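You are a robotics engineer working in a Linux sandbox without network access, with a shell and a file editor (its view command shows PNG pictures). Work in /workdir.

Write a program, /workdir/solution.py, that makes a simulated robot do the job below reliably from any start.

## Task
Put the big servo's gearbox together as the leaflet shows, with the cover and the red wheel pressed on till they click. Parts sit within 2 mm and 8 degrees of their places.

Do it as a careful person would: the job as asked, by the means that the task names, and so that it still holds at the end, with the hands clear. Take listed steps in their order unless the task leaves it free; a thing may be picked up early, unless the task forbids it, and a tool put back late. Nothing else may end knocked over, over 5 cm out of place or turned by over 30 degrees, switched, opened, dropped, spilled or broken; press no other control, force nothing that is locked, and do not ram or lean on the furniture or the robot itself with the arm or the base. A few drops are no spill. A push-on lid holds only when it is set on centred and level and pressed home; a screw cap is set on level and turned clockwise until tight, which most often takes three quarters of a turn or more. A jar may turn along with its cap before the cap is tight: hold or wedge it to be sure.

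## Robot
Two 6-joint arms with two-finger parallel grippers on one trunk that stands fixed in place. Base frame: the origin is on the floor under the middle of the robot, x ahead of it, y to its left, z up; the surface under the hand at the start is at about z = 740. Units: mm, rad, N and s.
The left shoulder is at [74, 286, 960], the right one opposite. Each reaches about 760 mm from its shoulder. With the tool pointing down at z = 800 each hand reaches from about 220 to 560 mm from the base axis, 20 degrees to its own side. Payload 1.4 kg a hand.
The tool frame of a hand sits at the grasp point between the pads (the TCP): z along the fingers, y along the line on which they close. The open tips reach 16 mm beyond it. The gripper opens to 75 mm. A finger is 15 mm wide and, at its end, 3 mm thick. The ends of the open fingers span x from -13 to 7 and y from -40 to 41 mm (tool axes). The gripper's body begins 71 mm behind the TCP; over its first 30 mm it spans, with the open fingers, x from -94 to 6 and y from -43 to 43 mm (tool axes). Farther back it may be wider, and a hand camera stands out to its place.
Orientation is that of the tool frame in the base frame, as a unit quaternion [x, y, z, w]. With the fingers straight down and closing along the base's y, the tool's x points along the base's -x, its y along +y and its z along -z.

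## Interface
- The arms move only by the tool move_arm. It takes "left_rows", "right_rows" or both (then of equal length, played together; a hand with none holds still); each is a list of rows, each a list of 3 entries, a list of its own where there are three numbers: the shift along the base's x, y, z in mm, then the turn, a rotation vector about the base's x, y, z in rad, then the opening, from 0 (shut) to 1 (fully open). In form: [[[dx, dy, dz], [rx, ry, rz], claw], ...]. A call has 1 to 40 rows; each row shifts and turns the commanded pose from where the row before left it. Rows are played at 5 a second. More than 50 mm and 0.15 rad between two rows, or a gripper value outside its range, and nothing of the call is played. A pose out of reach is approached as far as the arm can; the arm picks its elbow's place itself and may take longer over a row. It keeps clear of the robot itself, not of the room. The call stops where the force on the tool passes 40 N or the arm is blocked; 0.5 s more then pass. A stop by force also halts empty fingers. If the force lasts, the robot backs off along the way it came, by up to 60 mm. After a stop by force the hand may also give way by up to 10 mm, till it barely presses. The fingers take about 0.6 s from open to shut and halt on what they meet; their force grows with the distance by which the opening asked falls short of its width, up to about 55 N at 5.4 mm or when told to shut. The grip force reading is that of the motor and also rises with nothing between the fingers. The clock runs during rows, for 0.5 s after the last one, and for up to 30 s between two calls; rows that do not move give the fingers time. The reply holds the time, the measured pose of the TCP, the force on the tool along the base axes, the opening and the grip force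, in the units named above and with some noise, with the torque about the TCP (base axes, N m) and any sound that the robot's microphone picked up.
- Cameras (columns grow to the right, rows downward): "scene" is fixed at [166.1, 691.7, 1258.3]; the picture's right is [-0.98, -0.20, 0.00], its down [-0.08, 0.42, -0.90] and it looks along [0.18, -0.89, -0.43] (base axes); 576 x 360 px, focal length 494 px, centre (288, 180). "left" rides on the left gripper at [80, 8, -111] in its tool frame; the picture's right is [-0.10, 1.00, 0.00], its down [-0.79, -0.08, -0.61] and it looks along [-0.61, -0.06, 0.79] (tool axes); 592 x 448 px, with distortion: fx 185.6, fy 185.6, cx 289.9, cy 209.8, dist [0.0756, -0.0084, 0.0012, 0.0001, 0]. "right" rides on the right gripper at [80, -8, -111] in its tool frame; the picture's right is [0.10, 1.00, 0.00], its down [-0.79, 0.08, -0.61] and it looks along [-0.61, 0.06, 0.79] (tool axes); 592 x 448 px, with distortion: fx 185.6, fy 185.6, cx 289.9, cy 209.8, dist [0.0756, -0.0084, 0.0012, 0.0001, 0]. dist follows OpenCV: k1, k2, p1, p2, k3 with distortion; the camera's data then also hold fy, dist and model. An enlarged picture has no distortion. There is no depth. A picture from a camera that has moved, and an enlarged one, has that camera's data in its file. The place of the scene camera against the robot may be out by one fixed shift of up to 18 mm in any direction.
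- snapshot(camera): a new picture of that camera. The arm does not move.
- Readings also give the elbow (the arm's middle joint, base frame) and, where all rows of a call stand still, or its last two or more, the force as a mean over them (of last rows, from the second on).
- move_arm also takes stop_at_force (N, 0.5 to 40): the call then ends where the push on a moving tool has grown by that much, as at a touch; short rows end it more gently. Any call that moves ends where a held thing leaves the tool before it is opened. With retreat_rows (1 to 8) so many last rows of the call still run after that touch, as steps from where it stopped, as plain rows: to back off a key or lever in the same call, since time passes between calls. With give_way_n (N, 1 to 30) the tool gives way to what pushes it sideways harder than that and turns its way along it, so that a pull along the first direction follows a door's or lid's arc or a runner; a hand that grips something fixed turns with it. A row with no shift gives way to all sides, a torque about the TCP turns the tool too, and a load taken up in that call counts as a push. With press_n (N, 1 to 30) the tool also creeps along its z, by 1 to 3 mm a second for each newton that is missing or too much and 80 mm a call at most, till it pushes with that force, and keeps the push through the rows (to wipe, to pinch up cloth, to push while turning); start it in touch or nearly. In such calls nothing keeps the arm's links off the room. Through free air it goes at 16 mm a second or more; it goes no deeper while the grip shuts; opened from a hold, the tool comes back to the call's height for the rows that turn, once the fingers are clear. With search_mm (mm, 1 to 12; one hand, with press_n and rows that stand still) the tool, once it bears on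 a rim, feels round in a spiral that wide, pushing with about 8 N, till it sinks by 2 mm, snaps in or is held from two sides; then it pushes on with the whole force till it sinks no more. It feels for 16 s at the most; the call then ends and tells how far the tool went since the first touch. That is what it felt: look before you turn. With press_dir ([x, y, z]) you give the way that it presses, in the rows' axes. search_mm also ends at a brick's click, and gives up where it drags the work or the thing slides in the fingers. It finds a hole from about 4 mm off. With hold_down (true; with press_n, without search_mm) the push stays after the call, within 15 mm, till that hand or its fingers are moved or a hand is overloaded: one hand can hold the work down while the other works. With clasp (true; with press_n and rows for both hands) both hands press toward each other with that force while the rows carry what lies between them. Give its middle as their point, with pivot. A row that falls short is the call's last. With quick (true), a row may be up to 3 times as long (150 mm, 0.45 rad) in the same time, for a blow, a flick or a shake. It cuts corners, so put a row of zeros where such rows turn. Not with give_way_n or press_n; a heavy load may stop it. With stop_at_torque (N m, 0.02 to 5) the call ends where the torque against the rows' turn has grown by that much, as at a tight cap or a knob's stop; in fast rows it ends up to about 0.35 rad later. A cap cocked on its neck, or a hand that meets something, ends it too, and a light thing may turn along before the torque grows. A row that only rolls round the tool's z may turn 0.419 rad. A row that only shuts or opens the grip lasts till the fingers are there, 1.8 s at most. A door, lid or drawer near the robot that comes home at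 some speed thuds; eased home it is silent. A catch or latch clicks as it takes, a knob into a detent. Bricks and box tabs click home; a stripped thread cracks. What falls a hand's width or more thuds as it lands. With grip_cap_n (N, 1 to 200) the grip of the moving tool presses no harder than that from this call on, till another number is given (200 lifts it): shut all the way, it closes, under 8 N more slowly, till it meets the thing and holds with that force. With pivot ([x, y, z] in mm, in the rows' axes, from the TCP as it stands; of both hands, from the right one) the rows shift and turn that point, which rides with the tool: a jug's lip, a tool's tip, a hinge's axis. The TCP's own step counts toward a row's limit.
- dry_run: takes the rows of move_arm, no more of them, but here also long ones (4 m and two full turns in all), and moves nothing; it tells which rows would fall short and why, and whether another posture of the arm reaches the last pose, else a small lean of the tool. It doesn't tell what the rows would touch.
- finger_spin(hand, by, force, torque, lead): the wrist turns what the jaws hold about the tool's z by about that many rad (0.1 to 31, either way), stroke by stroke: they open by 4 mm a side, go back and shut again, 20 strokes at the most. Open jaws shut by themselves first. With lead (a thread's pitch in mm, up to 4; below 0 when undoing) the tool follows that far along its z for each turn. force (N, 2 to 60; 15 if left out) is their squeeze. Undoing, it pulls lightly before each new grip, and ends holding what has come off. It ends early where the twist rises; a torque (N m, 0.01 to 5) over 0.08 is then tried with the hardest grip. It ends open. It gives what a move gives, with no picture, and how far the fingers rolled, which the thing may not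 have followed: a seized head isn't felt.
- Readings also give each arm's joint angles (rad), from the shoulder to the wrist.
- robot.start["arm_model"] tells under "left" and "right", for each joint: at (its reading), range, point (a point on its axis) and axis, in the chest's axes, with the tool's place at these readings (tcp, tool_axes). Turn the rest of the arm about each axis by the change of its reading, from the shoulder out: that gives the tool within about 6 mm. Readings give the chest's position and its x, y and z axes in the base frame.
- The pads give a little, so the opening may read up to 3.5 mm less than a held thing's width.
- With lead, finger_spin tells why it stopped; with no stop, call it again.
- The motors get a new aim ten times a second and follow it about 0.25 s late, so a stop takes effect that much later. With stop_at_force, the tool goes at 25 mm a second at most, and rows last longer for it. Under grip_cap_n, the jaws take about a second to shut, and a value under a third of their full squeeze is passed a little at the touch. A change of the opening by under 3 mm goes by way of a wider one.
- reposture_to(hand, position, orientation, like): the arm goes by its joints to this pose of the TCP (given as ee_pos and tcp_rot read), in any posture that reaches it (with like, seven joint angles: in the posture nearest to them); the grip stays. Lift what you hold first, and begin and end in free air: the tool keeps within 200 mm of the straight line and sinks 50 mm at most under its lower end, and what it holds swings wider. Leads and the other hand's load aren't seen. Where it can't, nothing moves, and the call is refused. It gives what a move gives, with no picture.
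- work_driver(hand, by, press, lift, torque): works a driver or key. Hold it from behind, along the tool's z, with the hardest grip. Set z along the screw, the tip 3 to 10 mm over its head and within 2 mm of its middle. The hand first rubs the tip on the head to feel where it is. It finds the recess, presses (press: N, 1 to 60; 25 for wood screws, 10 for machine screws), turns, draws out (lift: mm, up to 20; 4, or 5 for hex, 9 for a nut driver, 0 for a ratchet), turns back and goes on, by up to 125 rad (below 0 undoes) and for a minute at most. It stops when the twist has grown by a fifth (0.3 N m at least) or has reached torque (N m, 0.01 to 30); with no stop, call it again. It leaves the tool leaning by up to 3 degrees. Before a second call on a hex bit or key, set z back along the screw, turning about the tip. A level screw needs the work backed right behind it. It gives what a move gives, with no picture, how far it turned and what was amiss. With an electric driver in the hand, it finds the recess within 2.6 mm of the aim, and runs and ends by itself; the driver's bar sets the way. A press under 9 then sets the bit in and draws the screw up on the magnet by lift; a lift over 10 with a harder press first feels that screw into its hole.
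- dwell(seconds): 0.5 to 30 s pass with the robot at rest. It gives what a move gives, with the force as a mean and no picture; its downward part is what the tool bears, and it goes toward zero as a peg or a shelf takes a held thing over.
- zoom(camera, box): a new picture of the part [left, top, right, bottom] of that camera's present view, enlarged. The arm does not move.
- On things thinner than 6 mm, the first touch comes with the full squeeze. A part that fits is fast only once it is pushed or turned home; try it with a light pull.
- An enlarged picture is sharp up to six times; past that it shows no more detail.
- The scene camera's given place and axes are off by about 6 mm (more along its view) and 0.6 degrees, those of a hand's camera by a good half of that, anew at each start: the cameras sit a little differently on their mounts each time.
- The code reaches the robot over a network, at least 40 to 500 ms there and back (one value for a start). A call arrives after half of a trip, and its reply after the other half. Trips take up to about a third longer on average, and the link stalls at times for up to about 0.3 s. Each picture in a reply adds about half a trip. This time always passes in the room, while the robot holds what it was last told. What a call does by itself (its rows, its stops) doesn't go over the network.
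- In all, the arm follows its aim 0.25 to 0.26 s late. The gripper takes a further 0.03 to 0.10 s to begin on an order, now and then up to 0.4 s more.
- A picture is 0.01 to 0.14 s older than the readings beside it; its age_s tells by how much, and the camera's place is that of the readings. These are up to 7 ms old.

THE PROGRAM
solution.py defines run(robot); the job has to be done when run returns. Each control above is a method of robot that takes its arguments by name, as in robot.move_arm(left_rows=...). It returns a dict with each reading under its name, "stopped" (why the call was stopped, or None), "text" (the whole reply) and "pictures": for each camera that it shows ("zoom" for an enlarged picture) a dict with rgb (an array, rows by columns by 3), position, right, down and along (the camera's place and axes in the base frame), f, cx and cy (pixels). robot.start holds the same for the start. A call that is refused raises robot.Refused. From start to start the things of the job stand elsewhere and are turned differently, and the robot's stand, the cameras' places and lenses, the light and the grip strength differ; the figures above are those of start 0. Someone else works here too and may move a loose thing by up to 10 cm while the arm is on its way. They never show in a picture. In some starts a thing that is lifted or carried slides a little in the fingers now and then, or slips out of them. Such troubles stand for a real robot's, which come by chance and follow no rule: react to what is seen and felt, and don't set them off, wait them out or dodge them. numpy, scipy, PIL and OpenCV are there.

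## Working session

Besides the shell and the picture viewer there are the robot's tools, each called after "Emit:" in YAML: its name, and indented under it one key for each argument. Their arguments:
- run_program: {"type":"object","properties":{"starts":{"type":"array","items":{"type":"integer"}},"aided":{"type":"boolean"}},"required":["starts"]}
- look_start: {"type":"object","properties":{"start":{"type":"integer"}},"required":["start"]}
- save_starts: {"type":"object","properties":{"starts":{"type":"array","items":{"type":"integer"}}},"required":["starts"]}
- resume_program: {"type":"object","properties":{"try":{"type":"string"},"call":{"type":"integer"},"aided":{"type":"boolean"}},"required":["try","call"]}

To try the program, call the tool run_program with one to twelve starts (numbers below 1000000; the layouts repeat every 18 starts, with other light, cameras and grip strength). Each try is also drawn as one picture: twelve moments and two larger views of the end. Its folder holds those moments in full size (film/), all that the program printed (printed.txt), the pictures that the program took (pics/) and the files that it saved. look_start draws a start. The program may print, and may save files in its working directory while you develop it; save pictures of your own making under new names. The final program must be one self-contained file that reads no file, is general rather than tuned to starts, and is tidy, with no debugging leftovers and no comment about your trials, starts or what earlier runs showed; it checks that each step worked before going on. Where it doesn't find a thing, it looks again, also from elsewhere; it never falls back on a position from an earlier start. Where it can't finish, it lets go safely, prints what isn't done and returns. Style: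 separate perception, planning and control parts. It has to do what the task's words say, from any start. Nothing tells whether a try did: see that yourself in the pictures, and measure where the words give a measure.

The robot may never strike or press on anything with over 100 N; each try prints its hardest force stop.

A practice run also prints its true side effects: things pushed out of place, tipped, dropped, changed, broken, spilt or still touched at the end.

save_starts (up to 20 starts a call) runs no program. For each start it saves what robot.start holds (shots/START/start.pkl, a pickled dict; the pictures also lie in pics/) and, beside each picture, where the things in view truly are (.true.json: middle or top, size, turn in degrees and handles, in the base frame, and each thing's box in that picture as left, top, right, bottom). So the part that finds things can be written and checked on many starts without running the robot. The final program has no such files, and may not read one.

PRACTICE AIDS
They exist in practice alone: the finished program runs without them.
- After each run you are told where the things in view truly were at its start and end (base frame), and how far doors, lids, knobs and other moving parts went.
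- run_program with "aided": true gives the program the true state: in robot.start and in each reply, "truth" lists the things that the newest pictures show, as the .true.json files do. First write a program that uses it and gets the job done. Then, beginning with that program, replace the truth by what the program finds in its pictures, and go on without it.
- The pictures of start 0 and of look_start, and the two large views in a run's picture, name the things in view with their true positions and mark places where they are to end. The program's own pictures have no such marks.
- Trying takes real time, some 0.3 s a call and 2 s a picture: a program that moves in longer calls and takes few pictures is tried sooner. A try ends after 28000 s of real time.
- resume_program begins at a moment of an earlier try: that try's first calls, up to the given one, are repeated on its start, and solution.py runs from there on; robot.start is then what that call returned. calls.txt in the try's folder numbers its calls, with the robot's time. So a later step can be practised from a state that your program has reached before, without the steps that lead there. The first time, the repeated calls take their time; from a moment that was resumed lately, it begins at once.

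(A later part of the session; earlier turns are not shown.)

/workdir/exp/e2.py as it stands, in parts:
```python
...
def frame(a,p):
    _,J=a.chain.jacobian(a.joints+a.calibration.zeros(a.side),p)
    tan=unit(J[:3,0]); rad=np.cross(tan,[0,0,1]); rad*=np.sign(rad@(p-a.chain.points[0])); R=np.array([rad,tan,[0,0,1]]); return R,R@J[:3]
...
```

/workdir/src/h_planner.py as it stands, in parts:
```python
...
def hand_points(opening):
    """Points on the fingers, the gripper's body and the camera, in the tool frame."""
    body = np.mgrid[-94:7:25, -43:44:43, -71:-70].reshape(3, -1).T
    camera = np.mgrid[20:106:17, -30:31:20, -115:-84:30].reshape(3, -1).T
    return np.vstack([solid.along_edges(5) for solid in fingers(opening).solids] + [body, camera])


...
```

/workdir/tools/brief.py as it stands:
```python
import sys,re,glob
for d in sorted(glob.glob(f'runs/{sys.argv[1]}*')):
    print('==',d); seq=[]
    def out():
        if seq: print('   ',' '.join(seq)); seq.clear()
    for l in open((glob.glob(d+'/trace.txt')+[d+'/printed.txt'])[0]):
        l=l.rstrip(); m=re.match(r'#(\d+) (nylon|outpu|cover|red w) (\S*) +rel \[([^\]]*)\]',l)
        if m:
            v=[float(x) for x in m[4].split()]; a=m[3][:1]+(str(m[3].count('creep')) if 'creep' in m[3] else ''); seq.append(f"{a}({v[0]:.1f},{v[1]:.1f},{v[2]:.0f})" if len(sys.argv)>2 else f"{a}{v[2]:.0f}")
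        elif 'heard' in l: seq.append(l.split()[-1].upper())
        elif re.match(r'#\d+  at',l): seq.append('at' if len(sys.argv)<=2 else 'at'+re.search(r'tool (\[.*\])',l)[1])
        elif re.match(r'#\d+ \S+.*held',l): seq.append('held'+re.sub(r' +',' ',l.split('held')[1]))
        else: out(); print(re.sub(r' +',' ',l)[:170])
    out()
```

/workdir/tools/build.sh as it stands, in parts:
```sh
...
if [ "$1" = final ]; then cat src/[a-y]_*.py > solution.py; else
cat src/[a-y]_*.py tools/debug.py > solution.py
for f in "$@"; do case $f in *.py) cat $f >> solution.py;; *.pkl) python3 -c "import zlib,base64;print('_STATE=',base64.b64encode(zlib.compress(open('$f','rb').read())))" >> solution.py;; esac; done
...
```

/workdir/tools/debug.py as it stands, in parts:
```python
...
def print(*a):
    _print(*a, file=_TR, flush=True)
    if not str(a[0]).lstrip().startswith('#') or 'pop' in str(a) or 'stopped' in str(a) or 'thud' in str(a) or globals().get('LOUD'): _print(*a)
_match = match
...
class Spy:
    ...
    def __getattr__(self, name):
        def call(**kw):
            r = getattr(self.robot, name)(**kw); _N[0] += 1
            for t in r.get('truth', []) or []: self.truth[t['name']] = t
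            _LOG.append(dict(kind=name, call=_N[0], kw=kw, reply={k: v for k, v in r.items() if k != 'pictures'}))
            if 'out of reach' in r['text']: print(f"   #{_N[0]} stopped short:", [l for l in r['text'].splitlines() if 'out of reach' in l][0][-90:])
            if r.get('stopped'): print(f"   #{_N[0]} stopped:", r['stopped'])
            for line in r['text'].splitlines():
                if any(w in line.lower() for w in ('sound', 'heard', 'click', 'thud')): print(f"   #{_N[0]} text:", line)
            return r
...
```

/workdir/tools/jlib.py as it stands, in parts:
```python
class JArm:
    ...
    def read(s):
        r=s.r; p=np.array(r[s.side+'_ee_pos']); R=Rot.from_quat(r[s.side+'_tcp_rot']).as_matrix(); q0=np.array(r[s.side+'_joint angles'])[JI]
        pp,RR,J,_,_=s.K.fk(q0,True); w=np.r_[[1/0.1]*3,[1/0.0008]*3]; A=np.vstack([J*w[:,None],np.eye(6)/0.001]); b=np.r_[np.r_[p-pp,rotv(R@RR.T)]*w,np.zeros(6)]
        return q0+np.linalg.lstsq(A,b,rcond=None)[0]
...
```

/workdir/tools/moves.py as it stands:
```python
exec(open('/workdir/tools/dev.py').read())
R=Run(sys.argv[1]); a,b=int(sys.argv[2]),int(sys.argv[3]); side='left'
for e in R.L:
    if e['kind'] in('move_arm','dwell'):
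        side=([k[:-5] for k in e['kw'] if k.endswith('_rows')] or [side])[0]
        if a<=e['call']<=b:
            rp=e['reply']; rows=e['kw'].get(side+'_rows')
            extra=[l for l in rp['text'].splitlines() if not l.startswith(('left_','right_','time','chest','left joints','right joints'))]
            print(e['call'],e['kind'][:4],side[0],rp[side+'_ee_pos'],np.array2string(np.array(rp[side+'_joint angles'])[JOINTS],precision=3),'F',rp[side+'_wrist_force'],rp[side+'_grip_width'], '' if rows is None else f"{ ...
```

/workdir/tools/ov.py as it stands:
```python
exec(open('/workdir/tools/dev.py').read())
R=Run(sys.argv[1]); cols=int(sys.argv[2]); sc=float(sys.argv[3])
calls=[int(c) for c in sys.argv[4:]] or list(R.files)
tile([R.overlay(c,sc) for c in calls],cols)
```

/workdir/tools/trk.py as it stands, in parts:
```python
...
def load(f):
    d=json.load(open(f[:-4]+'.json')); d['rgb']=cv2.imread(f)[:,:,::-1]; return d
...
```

```bash
cd /workdir; python3 tools/brief.py 061 | cut -c1-220; grep -n "at \[" runs/061_start14/trace.txt | tail -12;  grep -n "at \[" runs/061_start2/trace.txt | head -40
```

```text
== runs/061_start14
#27 calibrated right [ 5. 4. -6. -56. -35. -34. 0. -3. 2. 3. -2. 1.] [397. -20. 739.] 91 n 7
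#50 calibrated left [-35. 4. 11. -7. 14. -7. 4. -1. 7. 6. -2. -4.] [397. -21. 738.] 91 n 12
    at at at at held [ 7.94 0.15 -22.24] [32.2 -0.1] w 7.4 0.68 0.66
#108 PLAN nylon gear at [168. 64.] yaw -3 tilt 0: left grip 10.9 cost 22.9 pitch 0.6 yaw -5->30 RELAY [280. 38.] 0
    at at
the nylon gear is not where it was
#130 PLAN nylon gear at [170. 61.] yaw -1 tilt 0: left grip 10.9 cost 22.1 pitch 0.6 yaw -5->30 RELAY [280. 38.] 0
    at at
the nylon gear is not where it was
#194 PLAN nylon gear at [167. 63.] yaw -3 tilt 0: left grip 10.9 cost 28.2 pitch 0.6 yaw -6->30 RELAY [280. 38.] 0
    at at
the nylon gear is not where it was
#215 PLAN nylon gear at [170. 60.] yaw -0 tilt 0: left grip 10.9 cost 25.1 pitch 0.6 yaw -5->30 RELAY [280. 38.] 0
    at at
the nylon gear is not where it was
#282 PLAN nylon gear at [167. 63.] yaw -3 tilt 0: left grip 10.9 cost 30.9 pitch 0.6 yaw -6->30 RELAY [280. 38.] 0
    at at
the nylon gear is not where it was
#303 PLAN nylon gear at [170. 61.] yaw -0 tilt 0: left grip 10.9 cost 27.0 pitch 0.6 yaw 15->30 RELAY [280. 38.] 0
    at at
the nylon gear is not where it was
== runs/061_start16
#28 calibrated left [-29. -40. 75. 34. 65. 39. -2. -5. 7. 2. 0. -1.] [367. 142. 740.] 93 n 6
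#47 calibrated right [40. 13. -3. -4. 1. -5. -4. -1. -2. 5. 7. 5.] [367. 139. 739.] 93 n 11
    at at at at held [ 8.6 -0.23 -24.36] [32. -0.2] w 7.5 0.72 0.80
#112 PLAN nylon gear at [157. 76.] yaw -5 tilt 0: right grip 10.9 cost 21.5 pitch 0.6 yaw -4->-21 RELAY [320. -90.] 0
    at at at held [ 8.38 0.39 -22.77] [31.5 -0.7] w 7.5 0.85 0.87
#140 PLAN nylon gear at [313. -89.] yaw -20 tilt 0: left grip 10.9 cost 0.2 pitch -0.12 yaw -57->-26
    at at at at held [ 0.23 -0.06 -21.34] [-6.6 0.4] w 7.5 0.78 0.79 g96 g80 g68 c368 e57 e51
#188 SEATED nylon gear True t 296 [-0.2 0.3 -0.2 -0. -0.1 0.5] 0.92 1.00
    at at at held [ 13.37 0.24 -28.86] [31.5 -1. ] w 7.1 0.90 0.99
#239 PLAN output gear at [161. 100.] yaw 12 tilt 0: right grip 8.8 cost 21.5 pitch 0.6 yaw -4->-21 RELAY [280. 60.] 0
    at at at at held [ 12.29 0.11 -27.42] [32.2 0.6] w 7.6 0.91 0.99
#270 PLAN output gear at [273. 57.] yaw -6 tilt 0: left grip 8.8 cost 0.0 pitch 0.0 yaw -49->-29
    at at at at held [ 2.03 0.13 -28.9 ] [ 0.3 -0.6] w 7.3 0.90 0.91 g96 g79 g66 c266 e59 e52
#318 SEATED output gear True t 488 [ 0. 0. -0. 0.1 -0.1 -0.2] 0.83 0.98
    at at at at at at at held [ 11.89 -0.19 -23.52] [32.8 0.6] w 69.6 0.78 0.90
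#383 PLAN cover at [167. 78.] yaw -75 tilt 0: right grip 70.0 cost 26.0 pitch 0.6 yaw 15->-45 RELAY [280. -38.] -135
    at
the right arm cannot reach [190. 81. 797.]
#398 PLAN cover at [163. 74.] yaw -74 tilt 0: left grip 70.0 cost 28.5 pitch 0.6 yaw 16->270 RELAY [280. 38.] 180
    at at at at
the cover is not where it was
#428 PLAN cover at [159. 86.] yaw -75 tilt 0: left grip 70.0 cost 31.5 pitch 0.6 yaw 15->270 RELAY [280. 38.] 180
    at at at at at at at held [ 8.71 0.02 -22.85] [35.3 0.5] w 69.7 0.55 0.84
#473 PLAN cover at [281. 36.] yaw 178 tilt 0: left grip 38.0 cost 0.7 pitch 0.0 yaw 358->273
    at at at held [ 1.69 -0.02 -24.7 ] [-0.8 0.2] w 37.4 0.77 0.98 g94 g78 g67 c267 e53 e53 w50 SNAP e46
#516 SEATED cover True t 853 [-0. 0. 0. -0.1 -0.5 0.2] 0.94 1.00
    at at at held [ 7.65 0.3 -20.15] [32.2 -0.6] w 28.2 0.97 1.00
#577 PLAN red wheel at [157. 95.] yaw 8 tilt 0: right grip 30.0 cost 20.4 pitch 0.6 yaw -4->-10 RELAY [280. -38.] 0
    at at at at held [ 8.29 0.42 -19.85] [33. -1.5] w 28.6 0.98 1.00
#608 PLAN red wheel at [273. -40.] yaw -13 tilt 0: left grip 30.0 cost 0.0 pitch 0.0 yaw -58->-29
    at at at held [ 2.7 -0.05 -20.74] [ 0.4 -0. ] w 28.4 0.76 0.81 g111 g97 g85 c185 e77 e77 w72 SNAP
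#651 SEATED red wheel True t 1052 [-0.2 0.2 -0.3 0. 0.2 -0.3] 0.97 0.96
== runs/061_start2
#29 calibrated right [-47. 3. 25. 62. 3. 33. -2. 2. 5. 4. 3. -4.] [380. -39. 739.] 88 n 7
#53 calibrated left [ 18. 2. 6. -37. -44. -116. 4. 1. -8. 7. -1. 5.] [383. -43. 739.] 88 n 12
    at at at at at at at at at at at
 #131 stopped: stopped in row 9 (right hand): the held thing left the tool; the commanded pose is now the measured one
    at at at held [ 10.08 0.29 -22.99] [32.5 -0.1] w 8.2 0.45 0.64
#209 PLAN nylon gear at [ 143. -192.] yaw -0 tilt 0: right grip 10.9 cost 27.4 pitch 0.6 yaw -8->-64 RELAY [ 314. -116.] 0
    at
the nylon gear is not where it was
#260 PLAN nylon gear at [ 143. -192.] yaw -2 tilt 0: right grip 10.9 cost 28.6 pitch 0.6 yaw -7->-64 RELAY [ 316. -116.] 0
    at
the nylon gear is not where it was
#340 PLAN nylon gear at [ 144. -192.] yaw -2 tilt 0: right grip 10.9 cost 29.9 pitch 0.6 yaw -8->-64 RELAY [ 314. -116.] 0
    at
the nylon gear is not where it was
#390 PLAN nylon gear at [ 144. -192.] yaw 0 tilt 0: right grip 10.9 cost 30.7 pitch 0.6 yaw -8->-64 RELAY [ 316. -116.] 0
    at
the nylon gear is not where it was
#471 PLAN nylon gear at [ 143. -192.] yaw 1 tilt 0: right grip 10.9 cost 31.8 pitch 0.6 yaw -8->-64 RELAY [ 316. -116.] 0
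    at
the nylon gear is not where it was
#520 PLAN nylon gear at [ 143. -192.] yaw -2 tilt 0: right grip 10.9 cost 33.8 pitch 0.6 yaw -7->-64 RELAY [ 316. -116.] 0
    at
the nylon gear is not where it was
== runs/061_start5
#28 calibrated right [ 2. -1. 10. -15. 16. 15. -2. 3. -2. 8. 2. 6.] [387. -27. 739.] 91 n 7
#50 calibrated left [ 2. 2. 6. 11. 65. 11. -1. 3. 3. 8. -5. -5.] [385. -25. 739.] 91 n 12
    at at at held [ 8.36 -0.2 -22.05] [32.4 -0.1] w 7.9 0.63 0.62
#103 PLAN nylon gear at [163. 100.] yaw -3 tilt 0: right grip 10.9 cost 24.4 pitch 0.6 yaw -4->111 RELAY [294. -14.] 0
    at at at at at held [ 8.43 0.25 -23.02] [32.2 -1.1] w 7.9 0.83 0.86
#138 PLAN nylon gear at [292. -15.] yaw 110 tilt 0: right grip 10.9 cost 0.0 pitch 0.0 yaw 51->41
    at at at held [ 1.99 0.13 -22.99] [-0.3 -0.8] w 7.9 0.80 0.81 g97 g80 g70 c370 c370 e58 e51
#182 SEATED nylon gear True t 275 [-0.3 0.3 -0. -0. 0. -0.1] 0.97 0.99
    at at at at held [ 13.74 0.62 -31.51] [31.2 -2.5] w 7.3 0.40 0.99
#242 PLAN output gear at [170. 104.] yaw 12 tilt 0: left grip 8.8 cost 16.2 pitch 0.6 yaw -1->30 RELAY [280. 38.] 0
    at at at at held [ 12.91 -0.31 -28.33] [31.9 0.8] w 7.5 0.93 0.99
#272 PLAN output gear at [277. 40.] yaw 37 tilt 0: right grip 8.8 cost 0.0 pitch 0.0 yaw 58->39
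    at at at at held [ 2.6 0.06 -29. ] [0.8 0.1] w 7.3 0.86 0.89 g95 g79 g68 c168 e56 e51
#320 SEATED output gear True t 477 [-0. -0. -0.3 0.2 0.1 -0.4] 0.97 0.98
    at at at at at held [ 6.48 -0.53 -25.25] [19.6 1.2] w 37.5 0.81 0.98
#384 PLAN cover at [ 187. -138.] yaw -180 tilt 0: left grip 38.0 cost 14.5 pitch 0.48 yaw 0->270 RELAY [280. 38.] 90
    at at at at held [ 7.7 -0.17 -24.39] [25.4 0.6] w 37.4 0.79 1.00
#414 PLAN cover at [274. 44.] yaw 90 tilt 0: right grip 38.0 cost 0.5 pitch 0.0 yaw 90->91
    at at at at held [ 3.04 0.21 -23.53] [ 0.1 -0.3] w 37.5 0.90 0.99 g96 g79 g70 c269 c170 c370 e53 e53 w53 e53 w53 e53 w53 e53 w49 e47 SNAP
#481 SEATED cover True t 745 [-0.2 0. 0.1 0.2 0.3 0.2] 0.96 1.00
    at at at at at held [ 5.91 -0.05 -20.61] [31.6 0.5] w 28.3 1.00 1.00
#541 PLAN red wheel at [160. 11.] yaw 4 tilt 0: right grip 30.0 cost 27.7 pitch 0.6 yaw -8->90 RELAY [280. -38.] 0
    at at at at held [ 7.48 0.08 -20.02] [32.9 -0.6] w 28.2 1.00 0.99
#573 PLAN red wheel at [278. -42.] yaw 102 tilt 0: right grip 30.0 cost 0.0 pitch 0.0 yaw 70->39
    at at at at held [ 1. 0.14 -19.95] [ 0.2 -0.5] w 28.3 0.88 0.89 g116 g98 g87 c487 e75 e72 SNAP
#620 SEATED red wheel True t 938 [-0. -0. -0.3 0.2 -0.2 0.1] 0.99 0.96
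16:#194 PLAN nylon gear at [167.  63.] yaw -3 tilt 0: left grip 10.9 cost 28.2 pitch 0.6 yaw -6->30 RELAY [280.  38.] 0
17:#199  at [166.2  59.  737.7] in tool [-10.3  -3.6  85.2] 0.57 0.89
18:#202  at [166.5  59.2 737.2] in tool [-9.8 -1.1 39. ] 0.31 0.63
20:#215 PLAN nylon gear at [170.  60.] yaw -0 tilt 0: left grip 10.9 cost 25.1 pitch 0.6 yaw -5->30 RELAY [280.  38.] 0
21:#220  at [166.3  59.  737.7] in tool [-11.3  -3.   86.5] 0.48 0.90
22:#223  at [166.2  59.1 737.2] in tool [-8.4 -1.5 39.4] 0.33 0.66
24:#282 PLAN nylon gear at [167.  63.] yaw -3 tilt 0: left grip 10.9 cost 30.9 pitch 0.6 yaw -6->30 RELAY [280.  38.] 0
25:#287  at [166.5  59.2 737.5] in tool [-7.  -5.3 83.7] 0.58 0.95
26:#290  at [166.4  59.  737.2] in tool [-7.8 -0.6 40. ] 0.32 0.66
28:#303 PLAN nylon gear at [170.  61.] yaw -0 tilt 0: left grip 10.9 cost 27.0 pitch 0.6 yaw 15->30 RELAY [280.  38.] 0
29:#308  at [166.5  59.2 736.9] in tool [-7.5 -0.3 85.8] 0.55 0.86
30:#311  at [166.4  59.1 736.9] in tool [-7.1 -0.8 38.6] 0.33 0.63
3:#60  at [446.5 -18.2 737. ] in tool [-30.1   4.4  67.3] 0.59 1.00
4:#63  at [446.6 -20.  736.7] in tool [-12.8   4.6  37. ] 0.42 1.00
5:#66  at [446.2 -19.8 736.7] in tool [-8.1  7.7 26.9] 1.00
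6:#77  at [446.6 -20.  738. ] in tool [-9.   9.  24.2] 0.96
7:#88  at [446.5 -20.2 738.1] in tool [-8.7  9.3 23.4] 0.95
8:#99  at [446.4 -19.8 737.9] in tool [-8.8  9.4 23.2] 0.95
9:#116  at [448.9 -18.7 733.7] in tool [-40.6  -5.1  72.9] 0.53 0.99
10:#119  at [447.6 -19.5 733.8] in tool [-18.4  -7.3  35.2] 0.59 0.99
11:#122  at [447.2 -19.7 734.1] in tool [-11.7  -2.   24.4] 0.99
12:#126  at [446.5 -19.6 735.9] in tool [-8.2 -0.3 21.5] 0.99
13:#129  at [446.3 -19.4 735.9] in tool [-8.3  0.8 23.2] 0.99
15:#141  at [450.7 -16.7 734.7] in tool [-37.7   5.3  65.4] 0.56 0.99
16:#144  at [450.4 -18.4 734.5] in tool [-16.    2.4  31. ] 0.47 0.98
17:#147  at [450.1 -18.9 734.4] in tool [-10.3   0.3  23.5] 1.00
19:#209 PLAN nylon gear at [ 143. -192.] yaw -0 tilt 0: right grip 10.9 cost 27.4 pitch 0.6 yaw -8->-64 RELAY [ 314. -116.] 0
20:#215  at [ 137.9 -190.8  737.9] in tool [-10.7   3.3  85.2] 0.36 0.67
22:#260 PLAN nylon gear at [ 143. -192.] yaw -2 tilt 0: right grip 10.9 cost 28.6 pitch 0.6 yaw -7->-64 RELAY [ 316. -116.] 0
23:#265  at [ 138.1 -190.8  737.7] in tool [-9.3  1.7 85.6] 0.39 0.67
25:#340 PLAN nylon gear at [ 144. -192.] yaw -2 tilt 0: right grip 10.9 cost 29.9 pitch 0.6 yaw -8->-64 RELAY [ 314. -116.] 0
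26:#345  at [ 137.6 -191.   737.8] in tool [-9.4  1.9 85.7] 0.37 0.67
28:#390 PLAN nylon gear at [ 144. -192.] yaw 0 tilt 0: right grip 10.9 cost 30.7 pitch 0.6 yaw -8->-64 RELAY [ 316. -116.] 0
29:#395  at [ 137.8 -190.9  738. ] in tool [-8.5  3.  86.3] 0.39 0.68
31:#471 PLAN nylon gear at [ 143. -192.] yaw 1 tilt 0: right grip 10.9 cost 31.8 pitch 0.6 yaw -8->-64 RELAY [ 316. -116.] 0
32:#476  at [ 138.2 -191.   737.8] in tool [-7.8  1.4 86.9] 0.45 0.68
34:#520 PLAN nylon gear at [ 143. -192.] yaw -2 tilt 0: right grip 10.9 cost 33.8 pitch 0.6 yaw -7->-64 RELAY [ 316. -116.] 0
35:#525  at [ 138.  -191.   737.8] in tool [-7.1  1.7 86.5] 0.39 0.67
```

```bash
cd /workdir; python3 tools/moves.py 061_start2 61 80;  python3 tools/moves.py 061_start2 120 133; python3 tools/ov.py 061_start2 4 0.8 63 66 77 99 126 129 147 215;cp view/a.png view/b.png; python3 tools/ov.py 061_start14 4 0.8 $(grep -o "^#[0-9]*  at" runs/061_start14/trace.txt | tr -dc '0-9\n' | sed -n 1,8p) 
```

```text
61 move r [435.9, 30.0, 781.5] [ 0.981  1.094  1.173  0.843  2.155 -1.491] F [-1.1, 0.5, 1.2] 30.4 [  3.8  -9.3 -37. ] 7
62 dwel r [436.1, 30.0, 781.3] [ 0.979  1.094  1.175  0.841  2.155 -1.491] F [0.0, 0.7, 0.6] 30.4 
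64 move r [438.5, 31.4, 770.8] [ 0.979  1.115  1.182  0.792  2.166 -1.492] F [0.1, 2.3, 2.5] 30.3 [ -0.6  -3.4 -13.4] 6
65 dwel r [438.6, 31.4, 770.7] [ 0.979  1.117  1.183  0.792  2.166 -1.492] F [0.4, 1.9, 2.8] 30.3 
67 move r [439.5, 31.4, 772.4] [ 0.981  1.117  1.182  0.791  2.178 -1.492] F [-0.2, -0.5, -0.2] 30.3 [ 4.  17.4 18.5] 2
68 move r [439.7, 32.3, 772.5] [ 0.983  1.117  1.182  0.787  2.18  -1.492] F [1.6, 3.0, 0.4] 30.3 [ 1.1 -0.8  1.5] 2
69 move r [439.8, 31.3, 772.4] [ 0.981  1.117  1.182  0.787  2.182 -1.492] F [-1.4, -0.9, 0.7] 30.3 [0.5 0.4 0.1] 2
70 move r [441.0, 32.1, 772.5] [ 0.981  1.126  1.166  0.799  2.183 -1.494] F [-1.9, -1.9, 1.0] 30.4 [ 0.1 -0.3  0.2] 2
71 move r [439.9, 31.2, 770.9] [ 0.981  1.129  1.164  0.806  2.185 -1.494] F [-1.1, -2.1, 1.2] 30.4 [-2.1 -3.1 -3.9] 2
72 move r [439.6, 31.7, 770.4] [ 0.983  1.133  1.162  0.806  2.187 -1.494] F [-0.3, 1.0, 0.9] 30.3 [-1.2 -1.8 -2.1] 2
73 move r [439.9, 31.0, 770.7] [ 0.984  1.134  1.162  0.806  2.197 -1.494] F [-0.2, 1.1, 0.6] 30.2 [-0.3 -0.5 -1.3] 2
74 move r [440.4, 31.4, 770.5] [ 0.984  1.136  1.161  0.803  2.201 -1.494] F [1.1, 3.0, 1.7] 30.4 [ 1.1 -1.4  1. ] 3
75 move r [440.4, 31.3, 770.0] [ 0.984  1.138  1.162  0.799  2.204 -1.494] F [-0.1, 1.3, -0.2] 30.4 [ 0.2  0.3 -0.9] 3
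76 move r [440.5, 31.3, 769.8] [ 0.984  1.14   1.162  0.799  2.204 -1.494] F [-0.5, 1.8, 1.4] 30.4 [ 0.2  0.3 -0.6] 2
78 move r [440.4, 31.4, 769.7] [ 0.986  1.14   1.162  0.799  2.204 -1.494] F [-0.3, 1.8, 0.8] 30.5 [-0.1 -0.1 -0.4] 2
79 move r [440.5, 31.6, 769.7] [ 0.986  1.14   1.162  0.798  2.206 -1.494] F [0.3, 1.7, 1.4] 30.5 [-0.1 -0.1 -0.3] 2
80 move r [440.4, 31.5, 769.7] [ 0.986  1.14   1.161  0.799  2.206 -1.494] F [0.7, 2.3, 0.9] 30.5 [ 0.1  0.2 -0.1] 2
120 move r [449.9, 7.5, 767.7] [0.405 1.131 1.161 0.824 0.979 1.396] F [-0.2, 0.3, 1.4] 30.4 [ -9.   -4.2 -17.4] 7 the right forearm leant on something, up to 5 N
121 dwel r [450.0, 7.5, 767.5] [0.405 1.131 1.161 0.822 0.979 1.396] F [-0.6, 0.6, 1.3] 30.4 
123 move r [448.5, 7.1, 765.9] [0.407 1.133 1.164 0.826 0.984 1.396] F [-1.6, -0.4, 0.1] 30.4 [ 9.   7.1 18.9] 2 the right forearm leant on something, up to 8 N
124 move r [448.8, 6.9, 765.5] [0.407 1.133 1.162 0.826 0.988 1.396] F [-1.7, -0.4, 0.6] 30.4 [ 0.  -0.6 -1.2] 2
125 move r [448.7, 6.0, 764.8] [0.407 1.133 1.162 0.827 0.991 1.396] F [-3.0, -0.2, 0.0] 30.4 [ 0.2 -0.4 -0.5] 2
127 move r [446.2, 5.4, 766.2] [0.408 1.133 1.157 0.85  0.991 1.396] F [-3.2, -1.0, 0.3] 30.4 [ 0.2 -0.3 -0.4] 2
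128 move r [448.2, 5.2, 766.2] [0.407 1.133 1.154 0.846 0.998 1.396] F [-2.0, 0.2, 1.0] 30.4 [-4.8 -2.1 -0. ] 2
130 move r [447.7, 5.0, 766.3] [0.407 1.134 1.152 0.85  0.997 1.396] F [-2.2, -0.4, 0.0] 7.8 [ 0.9 -0.5 -0.9] 6
131 move r [446.1, 4.5, 866.9] [0.407 0.963 1.061 1.121 0.997 1.395] F [0.5, 0.2, -0.1] 0.0 [  3.7   2.6 124.9] 9 stopped in row 9 (right hand): the held thing left the tool; the commanded pose is now the measured one
132 dwel r [446.1, 4.5, 866.8] [0.407 0.963 1.061 1.119 0.997 1.395] F [0.6, -0.9, -0.3] 0.0 
```

View /workdir/view/b.png

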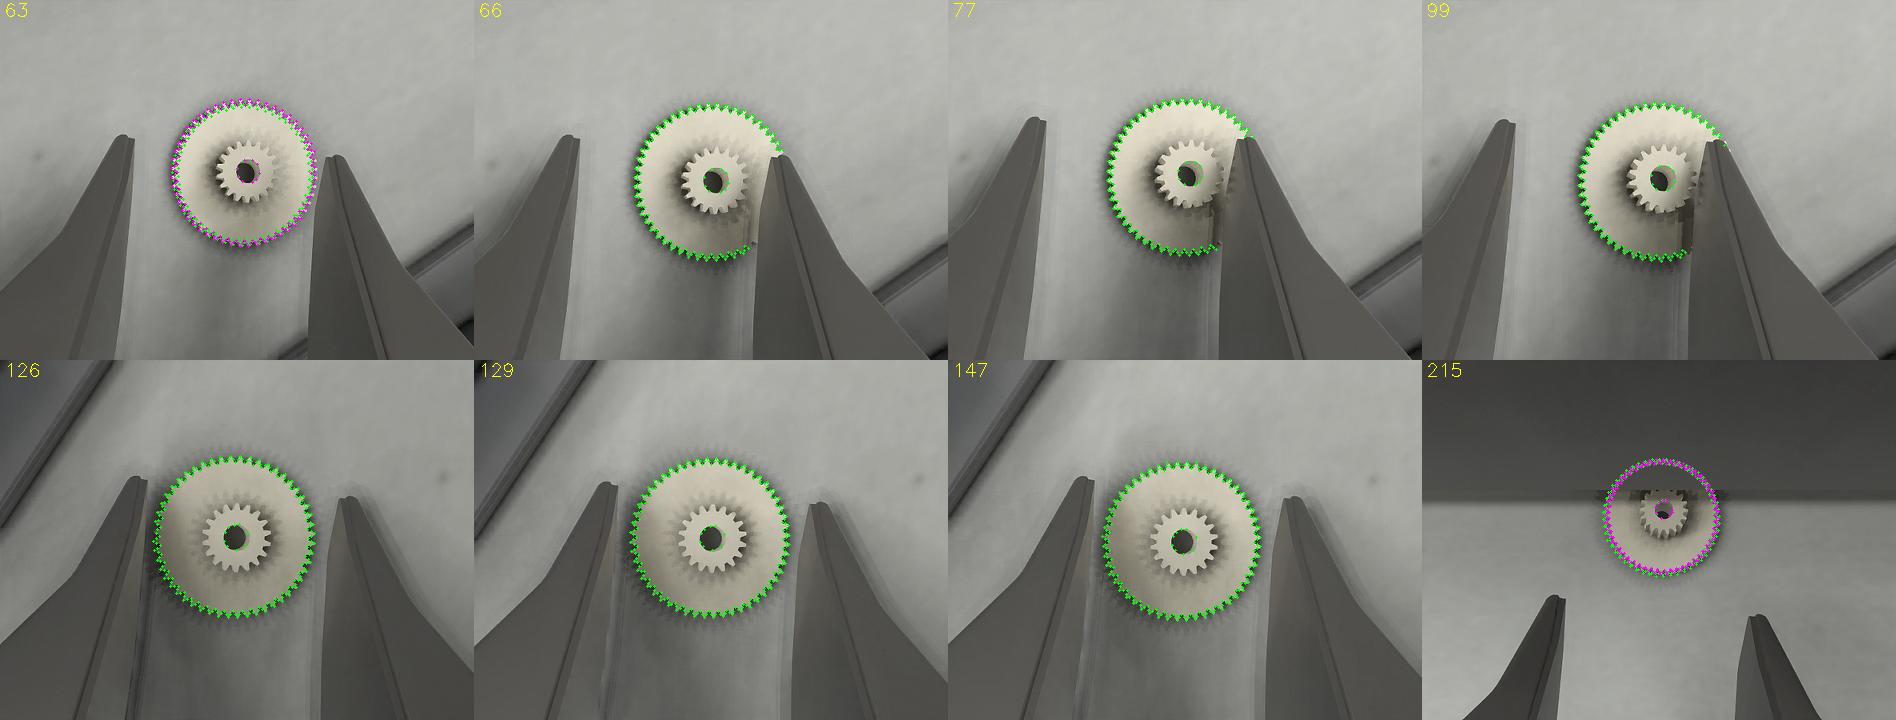

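```bash
cd /workdir; python3 - <<'EOF'
def sub(f,a,b):
    s=open(f).read(); assert s.count(a)==1,(f,a,s.count(a)); open(f,'w').write(s.replace(a,b))
f='src/h_planner.py'
sub(f,'''"""Points on the fingers, the gripper's body and the camera, in the tool frame."""''','''"""Points on the fingers, the gripper's body, the wrist and the camera, in the tool frame."""''')
sub(f,'''    camera = np.mgrid''','''    wrist = np.mgrid[-94:7:50, -50:51:50, -280:-119:40].reshape(3, -1).T
    camera = np.mgrid''')
sub(f,'[body, camera])','[body, wrist, camera])')
f='tools/debug.py'
sub(f,"('sound', 'heard', 'click', 'thud')","('sound', 'heard', 'click', 'thud', 'leant')")
sub(f,"or 'thud' in str(a)","or 'thud' in str(a) or 'leant' in str(a)")
EOF
python3 - <<'EOF'
import glob,pickle,sys
exec(open('/workdir/tools/dev.py').read())
for d in sorted(glob.glob('/workdir/runs/0[45]*')+glob.glob('/workdir/runs/06*')):
    try: L=pickle.load(open(d+'/log.pkl','rb'))
    except Exception: continue
    t=[(e['call'],[l for l in e['reply']['text'].splitlines() if 'leant' in l][0]) for e in L if 'reply' in e and 'leant' in e['reply']['text']]
    if t: print(d,t[:6],len(t))
EOF
tools/build.sh
```

```text
/workdir/runs/060_start2 [(113, 'the right forearm leant on something, up to 4 N'), (116, 'the right forearm leant on something, up to 9 N'), (119, 'the right forearm leant on something, up to 7 N'), (122, 'the right forearm leant on something, up to 4 N')] 4
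/workdir/runs/061_start2 [(114, 'the right forearm leant on something, up to 6 N'), (117, 'the right forearm leant on something, up to 8 N'), (118, 'the right forearm leant on something, up to 4 N'), (120, 'the right forearm leant on something, up to 5 N'), (123, 'the right forearm leant on something, up to 8 N')] 5
2021 solution.py
```

Emit:
run_program:
  starts: [300,301,302,303,304,305,306,307,308,309,310,311]

```text
start 300: the program ran to its end; ended at 484 s after 275 calls; force stops 0; side effects: none; picture: runs/062_start300/film.png
truly, at the start (base frame, mm): nylon gear middle [418.0, -94.0, 746.0], turned -107.0 degrees; output gear middle [497.0, -119.0, 753.0], turned 36.0 degrees; gear cover middle [517.0, 16.0, 751.0], turned -72.0 degrees; servo wheel middle [319.0, 40.0, 745.0], turned 172.0 degrees; new propeller middle [395.0, -300.0, 746.0], turned 0.0 degrees; spinner nut middle [330.0, -365.0, 755.0], turned -90.0 degrees; cracked propeller middle [265.0, -440.0, 746.0], turned -90.0 degrees; leaflet middle [680.0, 37.0, 873.0], turned -89.0 degrees
truly, at the end (base frame, mm): nylon gear middle [435.0, 29.0, 798.0], turned -93.0 degrees; gear cover middle [435.0, 20.0, 797.0], turned -90.0 degrees; servo wheel middle [435.0, 10.0, 818.0], turned -180.0 degrees; cracked propeller middle [265.0, -440.0, 746.0], turned -90.0 degrees; spinner nut middle [330.0, -365.0, 755.0], turned -90.0 degrees; new propeller middle [395.0, -300.0, 746.0], turned 0.0 degrees; scrap tray middle [385.0, -645.0, 752.0], turned -90.0 degrees
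the nylon gear is not where it was
The gearbox is together.

start 301: the program ran to its end; ended at 551 s after 310 calls; force stops 0; side effects: none; picture: runs/062_start301/film.png
truly, at the start (base frame, mm): nylon gear middle [312.0, -20.0, 746.0], turned -38.0 degrees; output gear middle [510.0, -96.0, 753.0], turned -163.0 degrees; gear cover middle [320.0, -167.0, 751.0], turned 76.0 degrees; servo wheel middle [432.0, -252.0, 745.0], turned 0.0 degrees; new propeller middle [395.0, -400.0, 746.0], turned 0.0 degrees; spinner nut middle [330.0, -465.0, 755.0], turned -90.0 degrees; leaflet middle [665.0, -82.0, 873.0], turned -92.0 degrees; cracked propeller middle [265.0, -540.0, 746.0], turned -90.0 degrees
truly, at the end (base frame, mm): nylon gear middle [435.0, -71.0, 798.0], turned -71.0 degrees; output gear middle [435.0, -90.0, 806.0], turned -57.0 degrees; gear cover middle [435.0, -80.0, 797.0], turned -90.0 degrees; servo wheel middle [435.0, -90.0, 818.0], turned 30.0 degrees; spinner nut middle [330.0, -465.0, 755.0], turned -90.0 degrees; new propeller middle [395.0, -400.0, 746.0], turned 0.0 degrees; cracked propeller middle [265.0, -540.0, 746.0], turned -90.0 degrees; scrap tray middle [385.0, -745.0, 752.0], turned -90.0 degrees
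The gearbox is together.

start 302: the program ran to its end; ended at 451 s after 286 calls; force stops 0; side effects: none; picture: runs/062_start302/film.png
truly, at the start (base frame, mm): nylon gear middle [417.0, -235.0, 746.0], turned 67.0 degrees; output gear middle [392.0, -162.0, 753.0], turned 38.0 degrees; gear cover middle [253.0, -147.0, 751.0], turned -76.0 degrees; servo wheel middle [283.0, -59.0, 745.0], turned 134.0 degrees; new propeller middle [345.0, -350.0, 746.0], turned 0.0 degrees; spinner nut middle [280.0, -415.0, 755.0], turned -90.0 degrees; cracked propeller middle [215.0, -490.0, 746.0], turned -90.0 degrees; leaflet middle [632.0, -47.0, 873.0], turned -99.0 degrees
truly, at the end (base frame, mm): nylon gear middle [385.0, -21.0, 798.0], turned 116.0 degrees; output gear middle [385.0, -40.0, 806.0], turned 48.0 degrees; gear cover middle [385.0, -30.0, 797.0], turned -90.0 degrees; servo wheel middle [385.0, -40.0, 818.0], turned 90.0 degrees; spinner nut middle [280.0, -415.0, 755.0], turned -90.0 degrees; cracked propeller middle [215.0, -490.0, 746.0], turned -90.0 degrees; new propeller middle [345.0, -350.0, 746.0], turned 0.0 degrees; scrap tray middle [335.0, -695.0, 752.0], turned -90.0 degrees; leaflet middle [634.0, -520.0, 873.0], turned -90.0 degrees
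The gearbox is together.

start 303: the program ran to its end; ended at 501 s after 315 calls; force stops 0; side effects: none; picture: runs/062_start303/film.png
truly, at the start (base frame, mm): nylon gear middle [485.0, -117.0, 746.0], turned 80.0 degrees; output gear middle [317.0, 16.0, 753.0], turned 39.0 degrees; gear cover middle [353.0, -211.0, 751.0], turned 102.0 degrees; servo wheel middle [346.0, 141.0, 745.0], turned 170.0 degrees; new propeller middle [345.0, -350.0, 746.0], turned 0.0 degrees; spinner nut middle [280.0, -415.0, 755.0], turned -90.0 degrees; leaflet middle [661.0, -60.0, 873.0], turned -78.0 degrees; cracked propeller middle [215.0, -490.0, 746.0], turned -90.0 degrees
truly, at the end (base frame, mm): output gear middle [385.0, -40.0, 806.0], turned 29.0 degrees; gear cover middle [385.0, -30.0, 797.0], turned -90.0 degrees; servo wheel middle [385.0, -40.0, 818.0], turned 150.0 degrees; spinner nut middle [280.0, -415.0, 755.0], turned -90.0 degrees; new propeller middle [345.0, -350.0, 746.0], turned 0.0 degrees; cracked propeller middle [215.0, -490.0, 746.0], turned -90.0 degrees; scrap tray middle [335.0, -695.0, 752.0], turned -90.0 degrees; leaflet middle [634.0, -520.0, 873.0], turned -90.0 degrees
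the nylon gear is not where it was
The gearbox is together.

start 304: the program ran to its end; ended at 387 s after 232 calls; force stops 0; side effects: none; picture: runs/062_start304/film.png
truly, at the start (base frame, mm): nylon gear middle [366.0, 12.0, 746.0], turned -93.0 degrees; output gear middle [310.0, 209.0, 753.0], turned 90.0 degrees; gear cover middle [277.0, -41.0, 751.0], turned 111.0 degrees; servo wheel middle [432.0, 42.0, 745.0], turned -154.0 degrees; new propeller middle [345.0, -200.0, 746.0], turned 0.0 degrees; spinner nut middle [280.0, -265.0, 755.0], turned -90.0 degrees; leaflet middle [640.0, 107.0, 873.0], turned -88.0 degrees; cracked propeller middle [215.0, -340.0, 746.0], turned -90.0 degrees
truly, at the end (base frame, mm): nylon gear middle [385.0, 129.0, 798.0], turned -78.0 degrees; output gear middle [385.0, 110.0, 806.0], turned 80.0 degrees; gear cover middle [385.0, 120.0, 797.0], turned -90.0 degrees; servo wheel middle [385.0, 110.0, 818.0], turned -150.0 degrees; cracked propeller middle [215.0, -340.0, 746.0], turned -90.0 degrees; spinner nut middle [280.0, -265.0, 755.0], turned -90.0 degrees; scrap tray middle [335.0, -545.0, 752.0], turned -90.0 degrees; new propeller middle [345.0, -200.0, 746.0], turned 0.0 degrees; plywood rib middle [380.0, -709.0, 763.0], turned -90.0 degrees; leaflet middle [634.0, -370.0, 873.0], turned -90.0 degrees; plywood rib middle [380.0, -735.0, 763.0], turned -90.0 degrees; end rib middle [380.0, -761.0, 763.0], turned -90.0 degrees
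The gearbox is together.

start 305: the program ran to its end; ended at 355 s after 259 calls; force stops 0; side effects: none; picture: runs/062_start305/film.png
truly, at the start (base frame, mm): nylon gear middle [452.0, -144.0, 746.0], turned -71.0 degrees; output gear middle [412.0, 13.0, 753.0], turned 61.0 degrees; gear cover middle [424.0, 156.0, 751.0], turned 20.0 degrees; servo wheel middle [347.0, 79.0, 745.0], turned 65.0 degrees; new propeller middle [445.0, -350.0, 746.0], turned 0.0 degrees; spinner nut middle [380.0, -415.0, 755.0], turned -90.0 degrees
truly, at the end (base frame, mm): nylon gear middle [485.0, -21.0, 798.0], turned -58.0 degrees; output gear middle [485.0, -40.0, 806.0], turned 51.0 degrees; gear cover middle [485.0, -30.0, 797.0], turned -90.0 degrees; servo wheel middle [485.0, -40.0, 818.0], turned 30.0 degrees; cracked propeller middle [315.0, -490.0, 746.0], turned -90.0 degrees; spinner nut middle [380.0, -415.0, 755.0], turned -90.0 degrees; new propeller middle [445.0, -350.0, 746.0], turned 0.0 degrees; scrap tray middle [435.0, -695.0, 752.0], turned -90.0 degrees
The gearbox is together.

start 306: the program ran to its end; ended at 466 s after 258 calls; force stops 0; side effects: none; picture: runs/062_start306/film.png
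truly, at the start (base frame, mm): nylon gear middle [366.0, -244.0, 746.0], turned -35.0 degrees; output gear middle [247.0, 86.0, 753.0], turned -68.0 degrees; gear cover middle [244.0, -28.0, 751.0], turned 28.0 degrees; servo wheel middle [459.0, -116.0, 745.0], turned -132.0 degrees; new propeller middle [345.0, -350.0, 746.0], turned 0.0 degrees; spinner nut middle [280.0, -415.0, 755.0], turned -90.0 degrees; leaflet middle [659.0, -6.0, 873.0], turned -103.0 degrees; cracked propeller middle [215.0, -490.0, 746.0], turned -90.0 degrees
truly, at the end (base frame, mm): nylon gear middle [385.0, -21.0, 798.0], turned -3.0 degrees; output gear middle [385.0, -40.0, 806.0], turned -92.0 degrees; gear cover middle [385.0, -30.0, 797.0], turned -90.0 degrees; servo wheel middle [385.0, -40.0, 818.0], turned -150.0 degrees; spinner nut middle [280.0, -415.0, 755.0], turned -90.0 degrees; new propeller middle [345.0, -350.0, 746.0], turned 0.0 degrees; cracked propeller middle [215.0, -490.0, 746.0], turned -90.0 degrees; scrap tray middle [335.0, -695.0, 752.0], turned -90.0 degrees; leaflet middle [634.0, -520.0, 873.0], turned -90.0 degrees
The gearbox is together.

start 307: the program ran to its end; ended at 472 s after 304 calls; force stops 0; side effects: none; picture: runs/062_start307/film.png
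truly, at the start (base frame, mm): nylon gear middle [364.0, 137.0, 746.0], turned -130.0 degrees; output gear middle [253.0, 131.0, 753.0], turned -154.0 degrees; gear cover middle [343.0, -61.0, 751.0], turned 88.0 degrees; servo wheel middle [475.0, -87.0, 745.0], turned 116.0 degrees; new propeller middle [395.0, -250.0, 746.0], turned 0.0 degrees; spinner nut middle [330.0, -315.0, 755.0], turned -90.0 degrees; cracked propeller middle [265.0, -390.0, 746.0], turned -90.0 degrees; leaflet middle [654.0, 98.0, 873.0], turned -87.0 degrees
truly, at the end (base frame, mm): nylon gear middle [435.0, 79.0, 798.0], turned -155.0 degrees; output gear middle [435.0, 60.0, 806.0], turned -136.0 degrees; gear cover middle [435.0, 70.0, 797.0], turned -90.0 degrees; servo wheel middle [435.0, 60.0, 818.0], turned 150.0 degrees; cracked propeller middle [265.0, -390.0, 746.0], turned -90.0 degrees; spinner nut middle [330.0, -315.0, 755.0], turned -90.0 degrees; new propeller middle [395.0, -250.0, 746.0], turned 0.0 degrees; scrap tray middle [385.0, -595.0, 752.0], turned -90.0 degrees; leaflet middle [684.0, -420.0, 873.0], turned -90.0 degrees
   #248 stopped: stopped in row 9 (right hand): the held thing left the tool; the commanded pose is now the measured one
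the red wheel has slipped out of the fingers
The gearbox is together.

start 308: the program ran to its end; ended at 419 s after 228 calls; force stops 0; side effects: none; picture: runs/062_start308/film.png
truly, at the start (base frame, mm): nylon gear middle [449.0, -1.0, 746.0], turned -82.0 degrees; output gear middle [427.0, -132.0, 753.0], turned 44.0 degrees; gear cover middle [286.0, -46.0, 751.0], turned -3.0 degrees; servo wheel middle [277.0, 43.0, 745.0], turned -145.0 degrees; new propeller middle [345.0, -350.0, 746.0], turned 0.0 degrees; leaflet middle [608.0, -29.0, 873.0], turned -97.0 degrees; spinner nut middle [280.0, -415.0, 755.0], turned -90.0 degrees; cracked propeller middle [215.0, -490.0, 746.0], turned -90.0 degrees
truly, at the end (base frame, mm): nylon gear middle [385.0, -21.0, 798.0], turned -38.0 degrees; output gear middle [385.0, -40.0, 806.0], turned 37.0 degrees; gear cover middle [385.0, -30.0, 797.0], turned -90.0 degrees; servo wheel middle [385.0, -40.0, 818.0], turned -150.0 degrees; spinner nut middle [280.0, -415.0, 755.0], turned -90.0 degrees; new propeller middle [345.0, -350.0, 746.0], turned 0.0 degrees; cracked propeller middle [215.0, -490.0, 746.0], turned -90.0 degrees; scrap tray middle [335.0, -695.0, 752.0], turned -90.0 degrees; leaflet middle [634.0, -520.0, 873.0], turned -90.0 degrees
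The gearbox is together.

start 309: the program ran to its end; ended at 427 s after 229 calls; force stops 0; side effects: none; picture: runs/062_start309/film.png
truly, at the start (base frame, mm): nylon gear middle [463.0, 45.0, 746.0], turned -131.0 degrees; output gear middle [487.0, 230.0, 753.0], turned 122.0 degrees; gear cover middle [284.0, -7.0, 751.0], turned 2.0 degrees; servo wheel middle [249.0, -81.0, 745.0], turned 23.0 degrees; new propeller middle [345.0, -300.0, 746.0], turned 0.0 degrees; spinner nut middle [280.0, -365.0, 755.0], turned -90.0 degrees; leaflet middle [650.0, 46.0, 873.0], turned -85.0 degrees; cracked propeller middle [215.0, -440.0, 746.0], turned -90.0 degrees
truly, at the end (base frame, mm): nylon gear middle [385.0, 29.0, 798.0], turned -141.0 degrees; output gear middle [385.0, 10.0, 806.0], turned 146.0 degrees; gear cover middle [385.0, 20.0, 797.0], turned -90.0 degrees; servo wheel middle [385.0, 10.0, 818.0], turned 30.0 degrees; spinner nut middle [280.0, -365.0, 755.0], turned -90.0 degrees; cracked propeller middle [215.0, -440.0, 746.0], turned -90.0 degrees; new propeller middle [345.0, -300.0, 746.0], turned 0.0 degrees; scrap tray middle [335.0, -645.0, 752.0], turned -90.0 degrees; leaflet middle [634.0, -470.0, 873.0], turned -90.0 degrees
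The gearbox is together.

start 310: the program ran to its end; ended at 517 s after 284 calls; force stops 0; side effects: none; picture: runs/062_start310/film.png
truly, at the start (base frame, mm): nylon gear middle [336.0, 87.0, 746.0], turned -97.0 degrees; output gear middle [251.0, -38.0, 753.0], turned 142.0 degrees; gear cover middle [392.0, -179.0, 751.0], turned 117.0 degrees; servo wheel middle [475.0, -68.0, 745.0], turned -54.0 degrees; new propeller middle [345.0, -350.0, 746.0], turned 0.0 degrees; spinner nut middle [280.0, -415.0, 755.0], turned -90.0 degrees; cracked propeller middle [215.0, -490.0, 746.0], turned -90.0 degrees; leaflet middle [660.0, 8.0, 873.0], turned -91.0 degrees
truly, at the end (base frame, mm): nylon gear middle [385.0, -21.0, 798.0], turned -113.0 degrees; output gear middle [385.0, -40.0, 806.0], turned 109.0 degrees; gear cover middle [385.0, -30.0, 797.0], turned -90.0 degrees; servo wheel middle [385.0, -40.0, 818.0], turned -30.0 degrees; spinner nut middle [280.0, -415.0, 755.0], turned -90.0 degrees; new propeller middle [345.0, -350.0, 746.0], turned 0.0 degrees; cracked propeller middle [215.0, -490.0, 746.0], turned -90.0 degrees; scrap tray middle [335.0, -695.0, 752.0], turned -90.0 degrees; leaflet middle [634.0, -520.0, 873.0], turned -90.0 degrees
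The gearbox is together.

start 311: the program ran to its end; ended at 408 s after 271 calls; force stops 0; side effects: none; picture: runs/062_start311/film.png
truly, at the start (base frame, mm): nylon gear middle [227.0, 57.0, 746.0], turned 66.0 degrees; output gear middle [337.0, 84.0, 753.0], turned -85.0 degrees; gear cover middle [234.0, -36.0, 751.0], turned -83.0 degrees; servo wheel middle [305.0, -82.0, 745.0], turned 106.0 degrees; new propeller middle [345.0, -350.0, 746.0], turned 0.0 degrees; spinner nut middle [280.0, -415.0, 755.0], turned -90.0 degrees; leaflet middle [610.0, -20.0, 873.0], turned -89.0 degrees; cracked propeller middle [215.0, -490.0, 746.0], turned -90.0 degrees
truly, at the end (base frame, mm): nylon gear middle [385.0, -21.0, 798.0], turned 95.0 degrees; output gear middle [385.0, -40.0, 806.0], turned -91.0 degrees; gear cover middle [385.0, -30.0, 797.0], turned -90.0 degrees; servo wheel middle [385.0, -40.0, 818.0], turned 120.0 degrees; spinner nut middle [280.0, -415.0, 755.0], turned -90.0 degrees; cracked propeller middle [215.0, -490.0, 746.0], turned -90.0 degrees; new propeller middle [345.0, -350.0, 746.0], turned 0.0 degrees; scrap tray middle [335.0, -695.0, 752.0], turned -90.0 degrees; leaflet middle [634.0, -520.0, 873.0], turned -90.0 degrees
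the output gear is not where it was
The gearbox is together.
```

```bash
cd /workdir; ls; cat tools/build.sh; wc -l src/*.py; awk 'length>120{print FILENAME": "FNR": "length}' src/*.py | head -30
```

```text
exp
pics
runs
shots
solution.py
src
start0
tools
view
#!/bin/bash
# build.sh exp1.py [exp2.py ...] [state.pkl] -> development build;  build.sh final -> final build
cd /workdir
if [ "$1" = final ]; then cat src/[a-y]_*.py > solution.py; else
cat src/[a-y]_*.py tools/debug.py > solution.py
for f in "$@"; do case $f in *.py) cat $f >> solution.py;; *.pkl) python3 -c "import zlib,base64;print('_STATE=',base64.b64encode(zlib.compress(open('$f','rb').read())))" >> solution.py;; esac; done
fi
python3 -c "import ast;ast.parse(open('solution.py').read())" && wc -l solution.py
  171 src/a_geometry.py
  212 src/b_tracker.py
  142 src/c_models.py
  133 src/d_kinematics.py
  155 src/e_eyes.py
  304 src/f_arm.py
  190 src/g_search.py
  146 src/h_planner.py
  130 src/i_fitter.py
  336 src/j_job.py
 1919 total
src/b_tracker.py: 94: 121
src/b_tracker.py: 107: 124
src/b_tracker.py: 127: 121
src/c_models.py: 33: 123
src/c_models.py: 140: 127
src/d_kinematics.py: 82: 130
src/d_kinematics.py: 101: 129
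src/d_kinematics.py: 110: 129
src/e_eyes.py: 67: 123
src/e_eyes.py: 69: 124
src/e_eyes.py: 147: 122
src/f_arm.py: 22: 125
src/f_arm.py: 53: 127
src/f_arm.py: 103: 125
src/f_arm.py: 154: 127
src/f_arm.py: 168: 128
src/f_arm.py: 179: 121
src/f_arm.py: 237: 121
src/f_arm.py: 246: 122
src/g_search.py: 107: 125
src/g_search.py: 119: 130
src/g_search.py: 124: 125
src/g_search.py: 129: 129
src/h_planner.py: 8: 121
src/h_planner.py: 12: 130
src/h_planner.py: 54: 125
src/h_planner.py: 59: 121
src/h_planner.py: 66: 124
src/h_planner.py: 114: 121
src/h_planner.py: 116: 122
```

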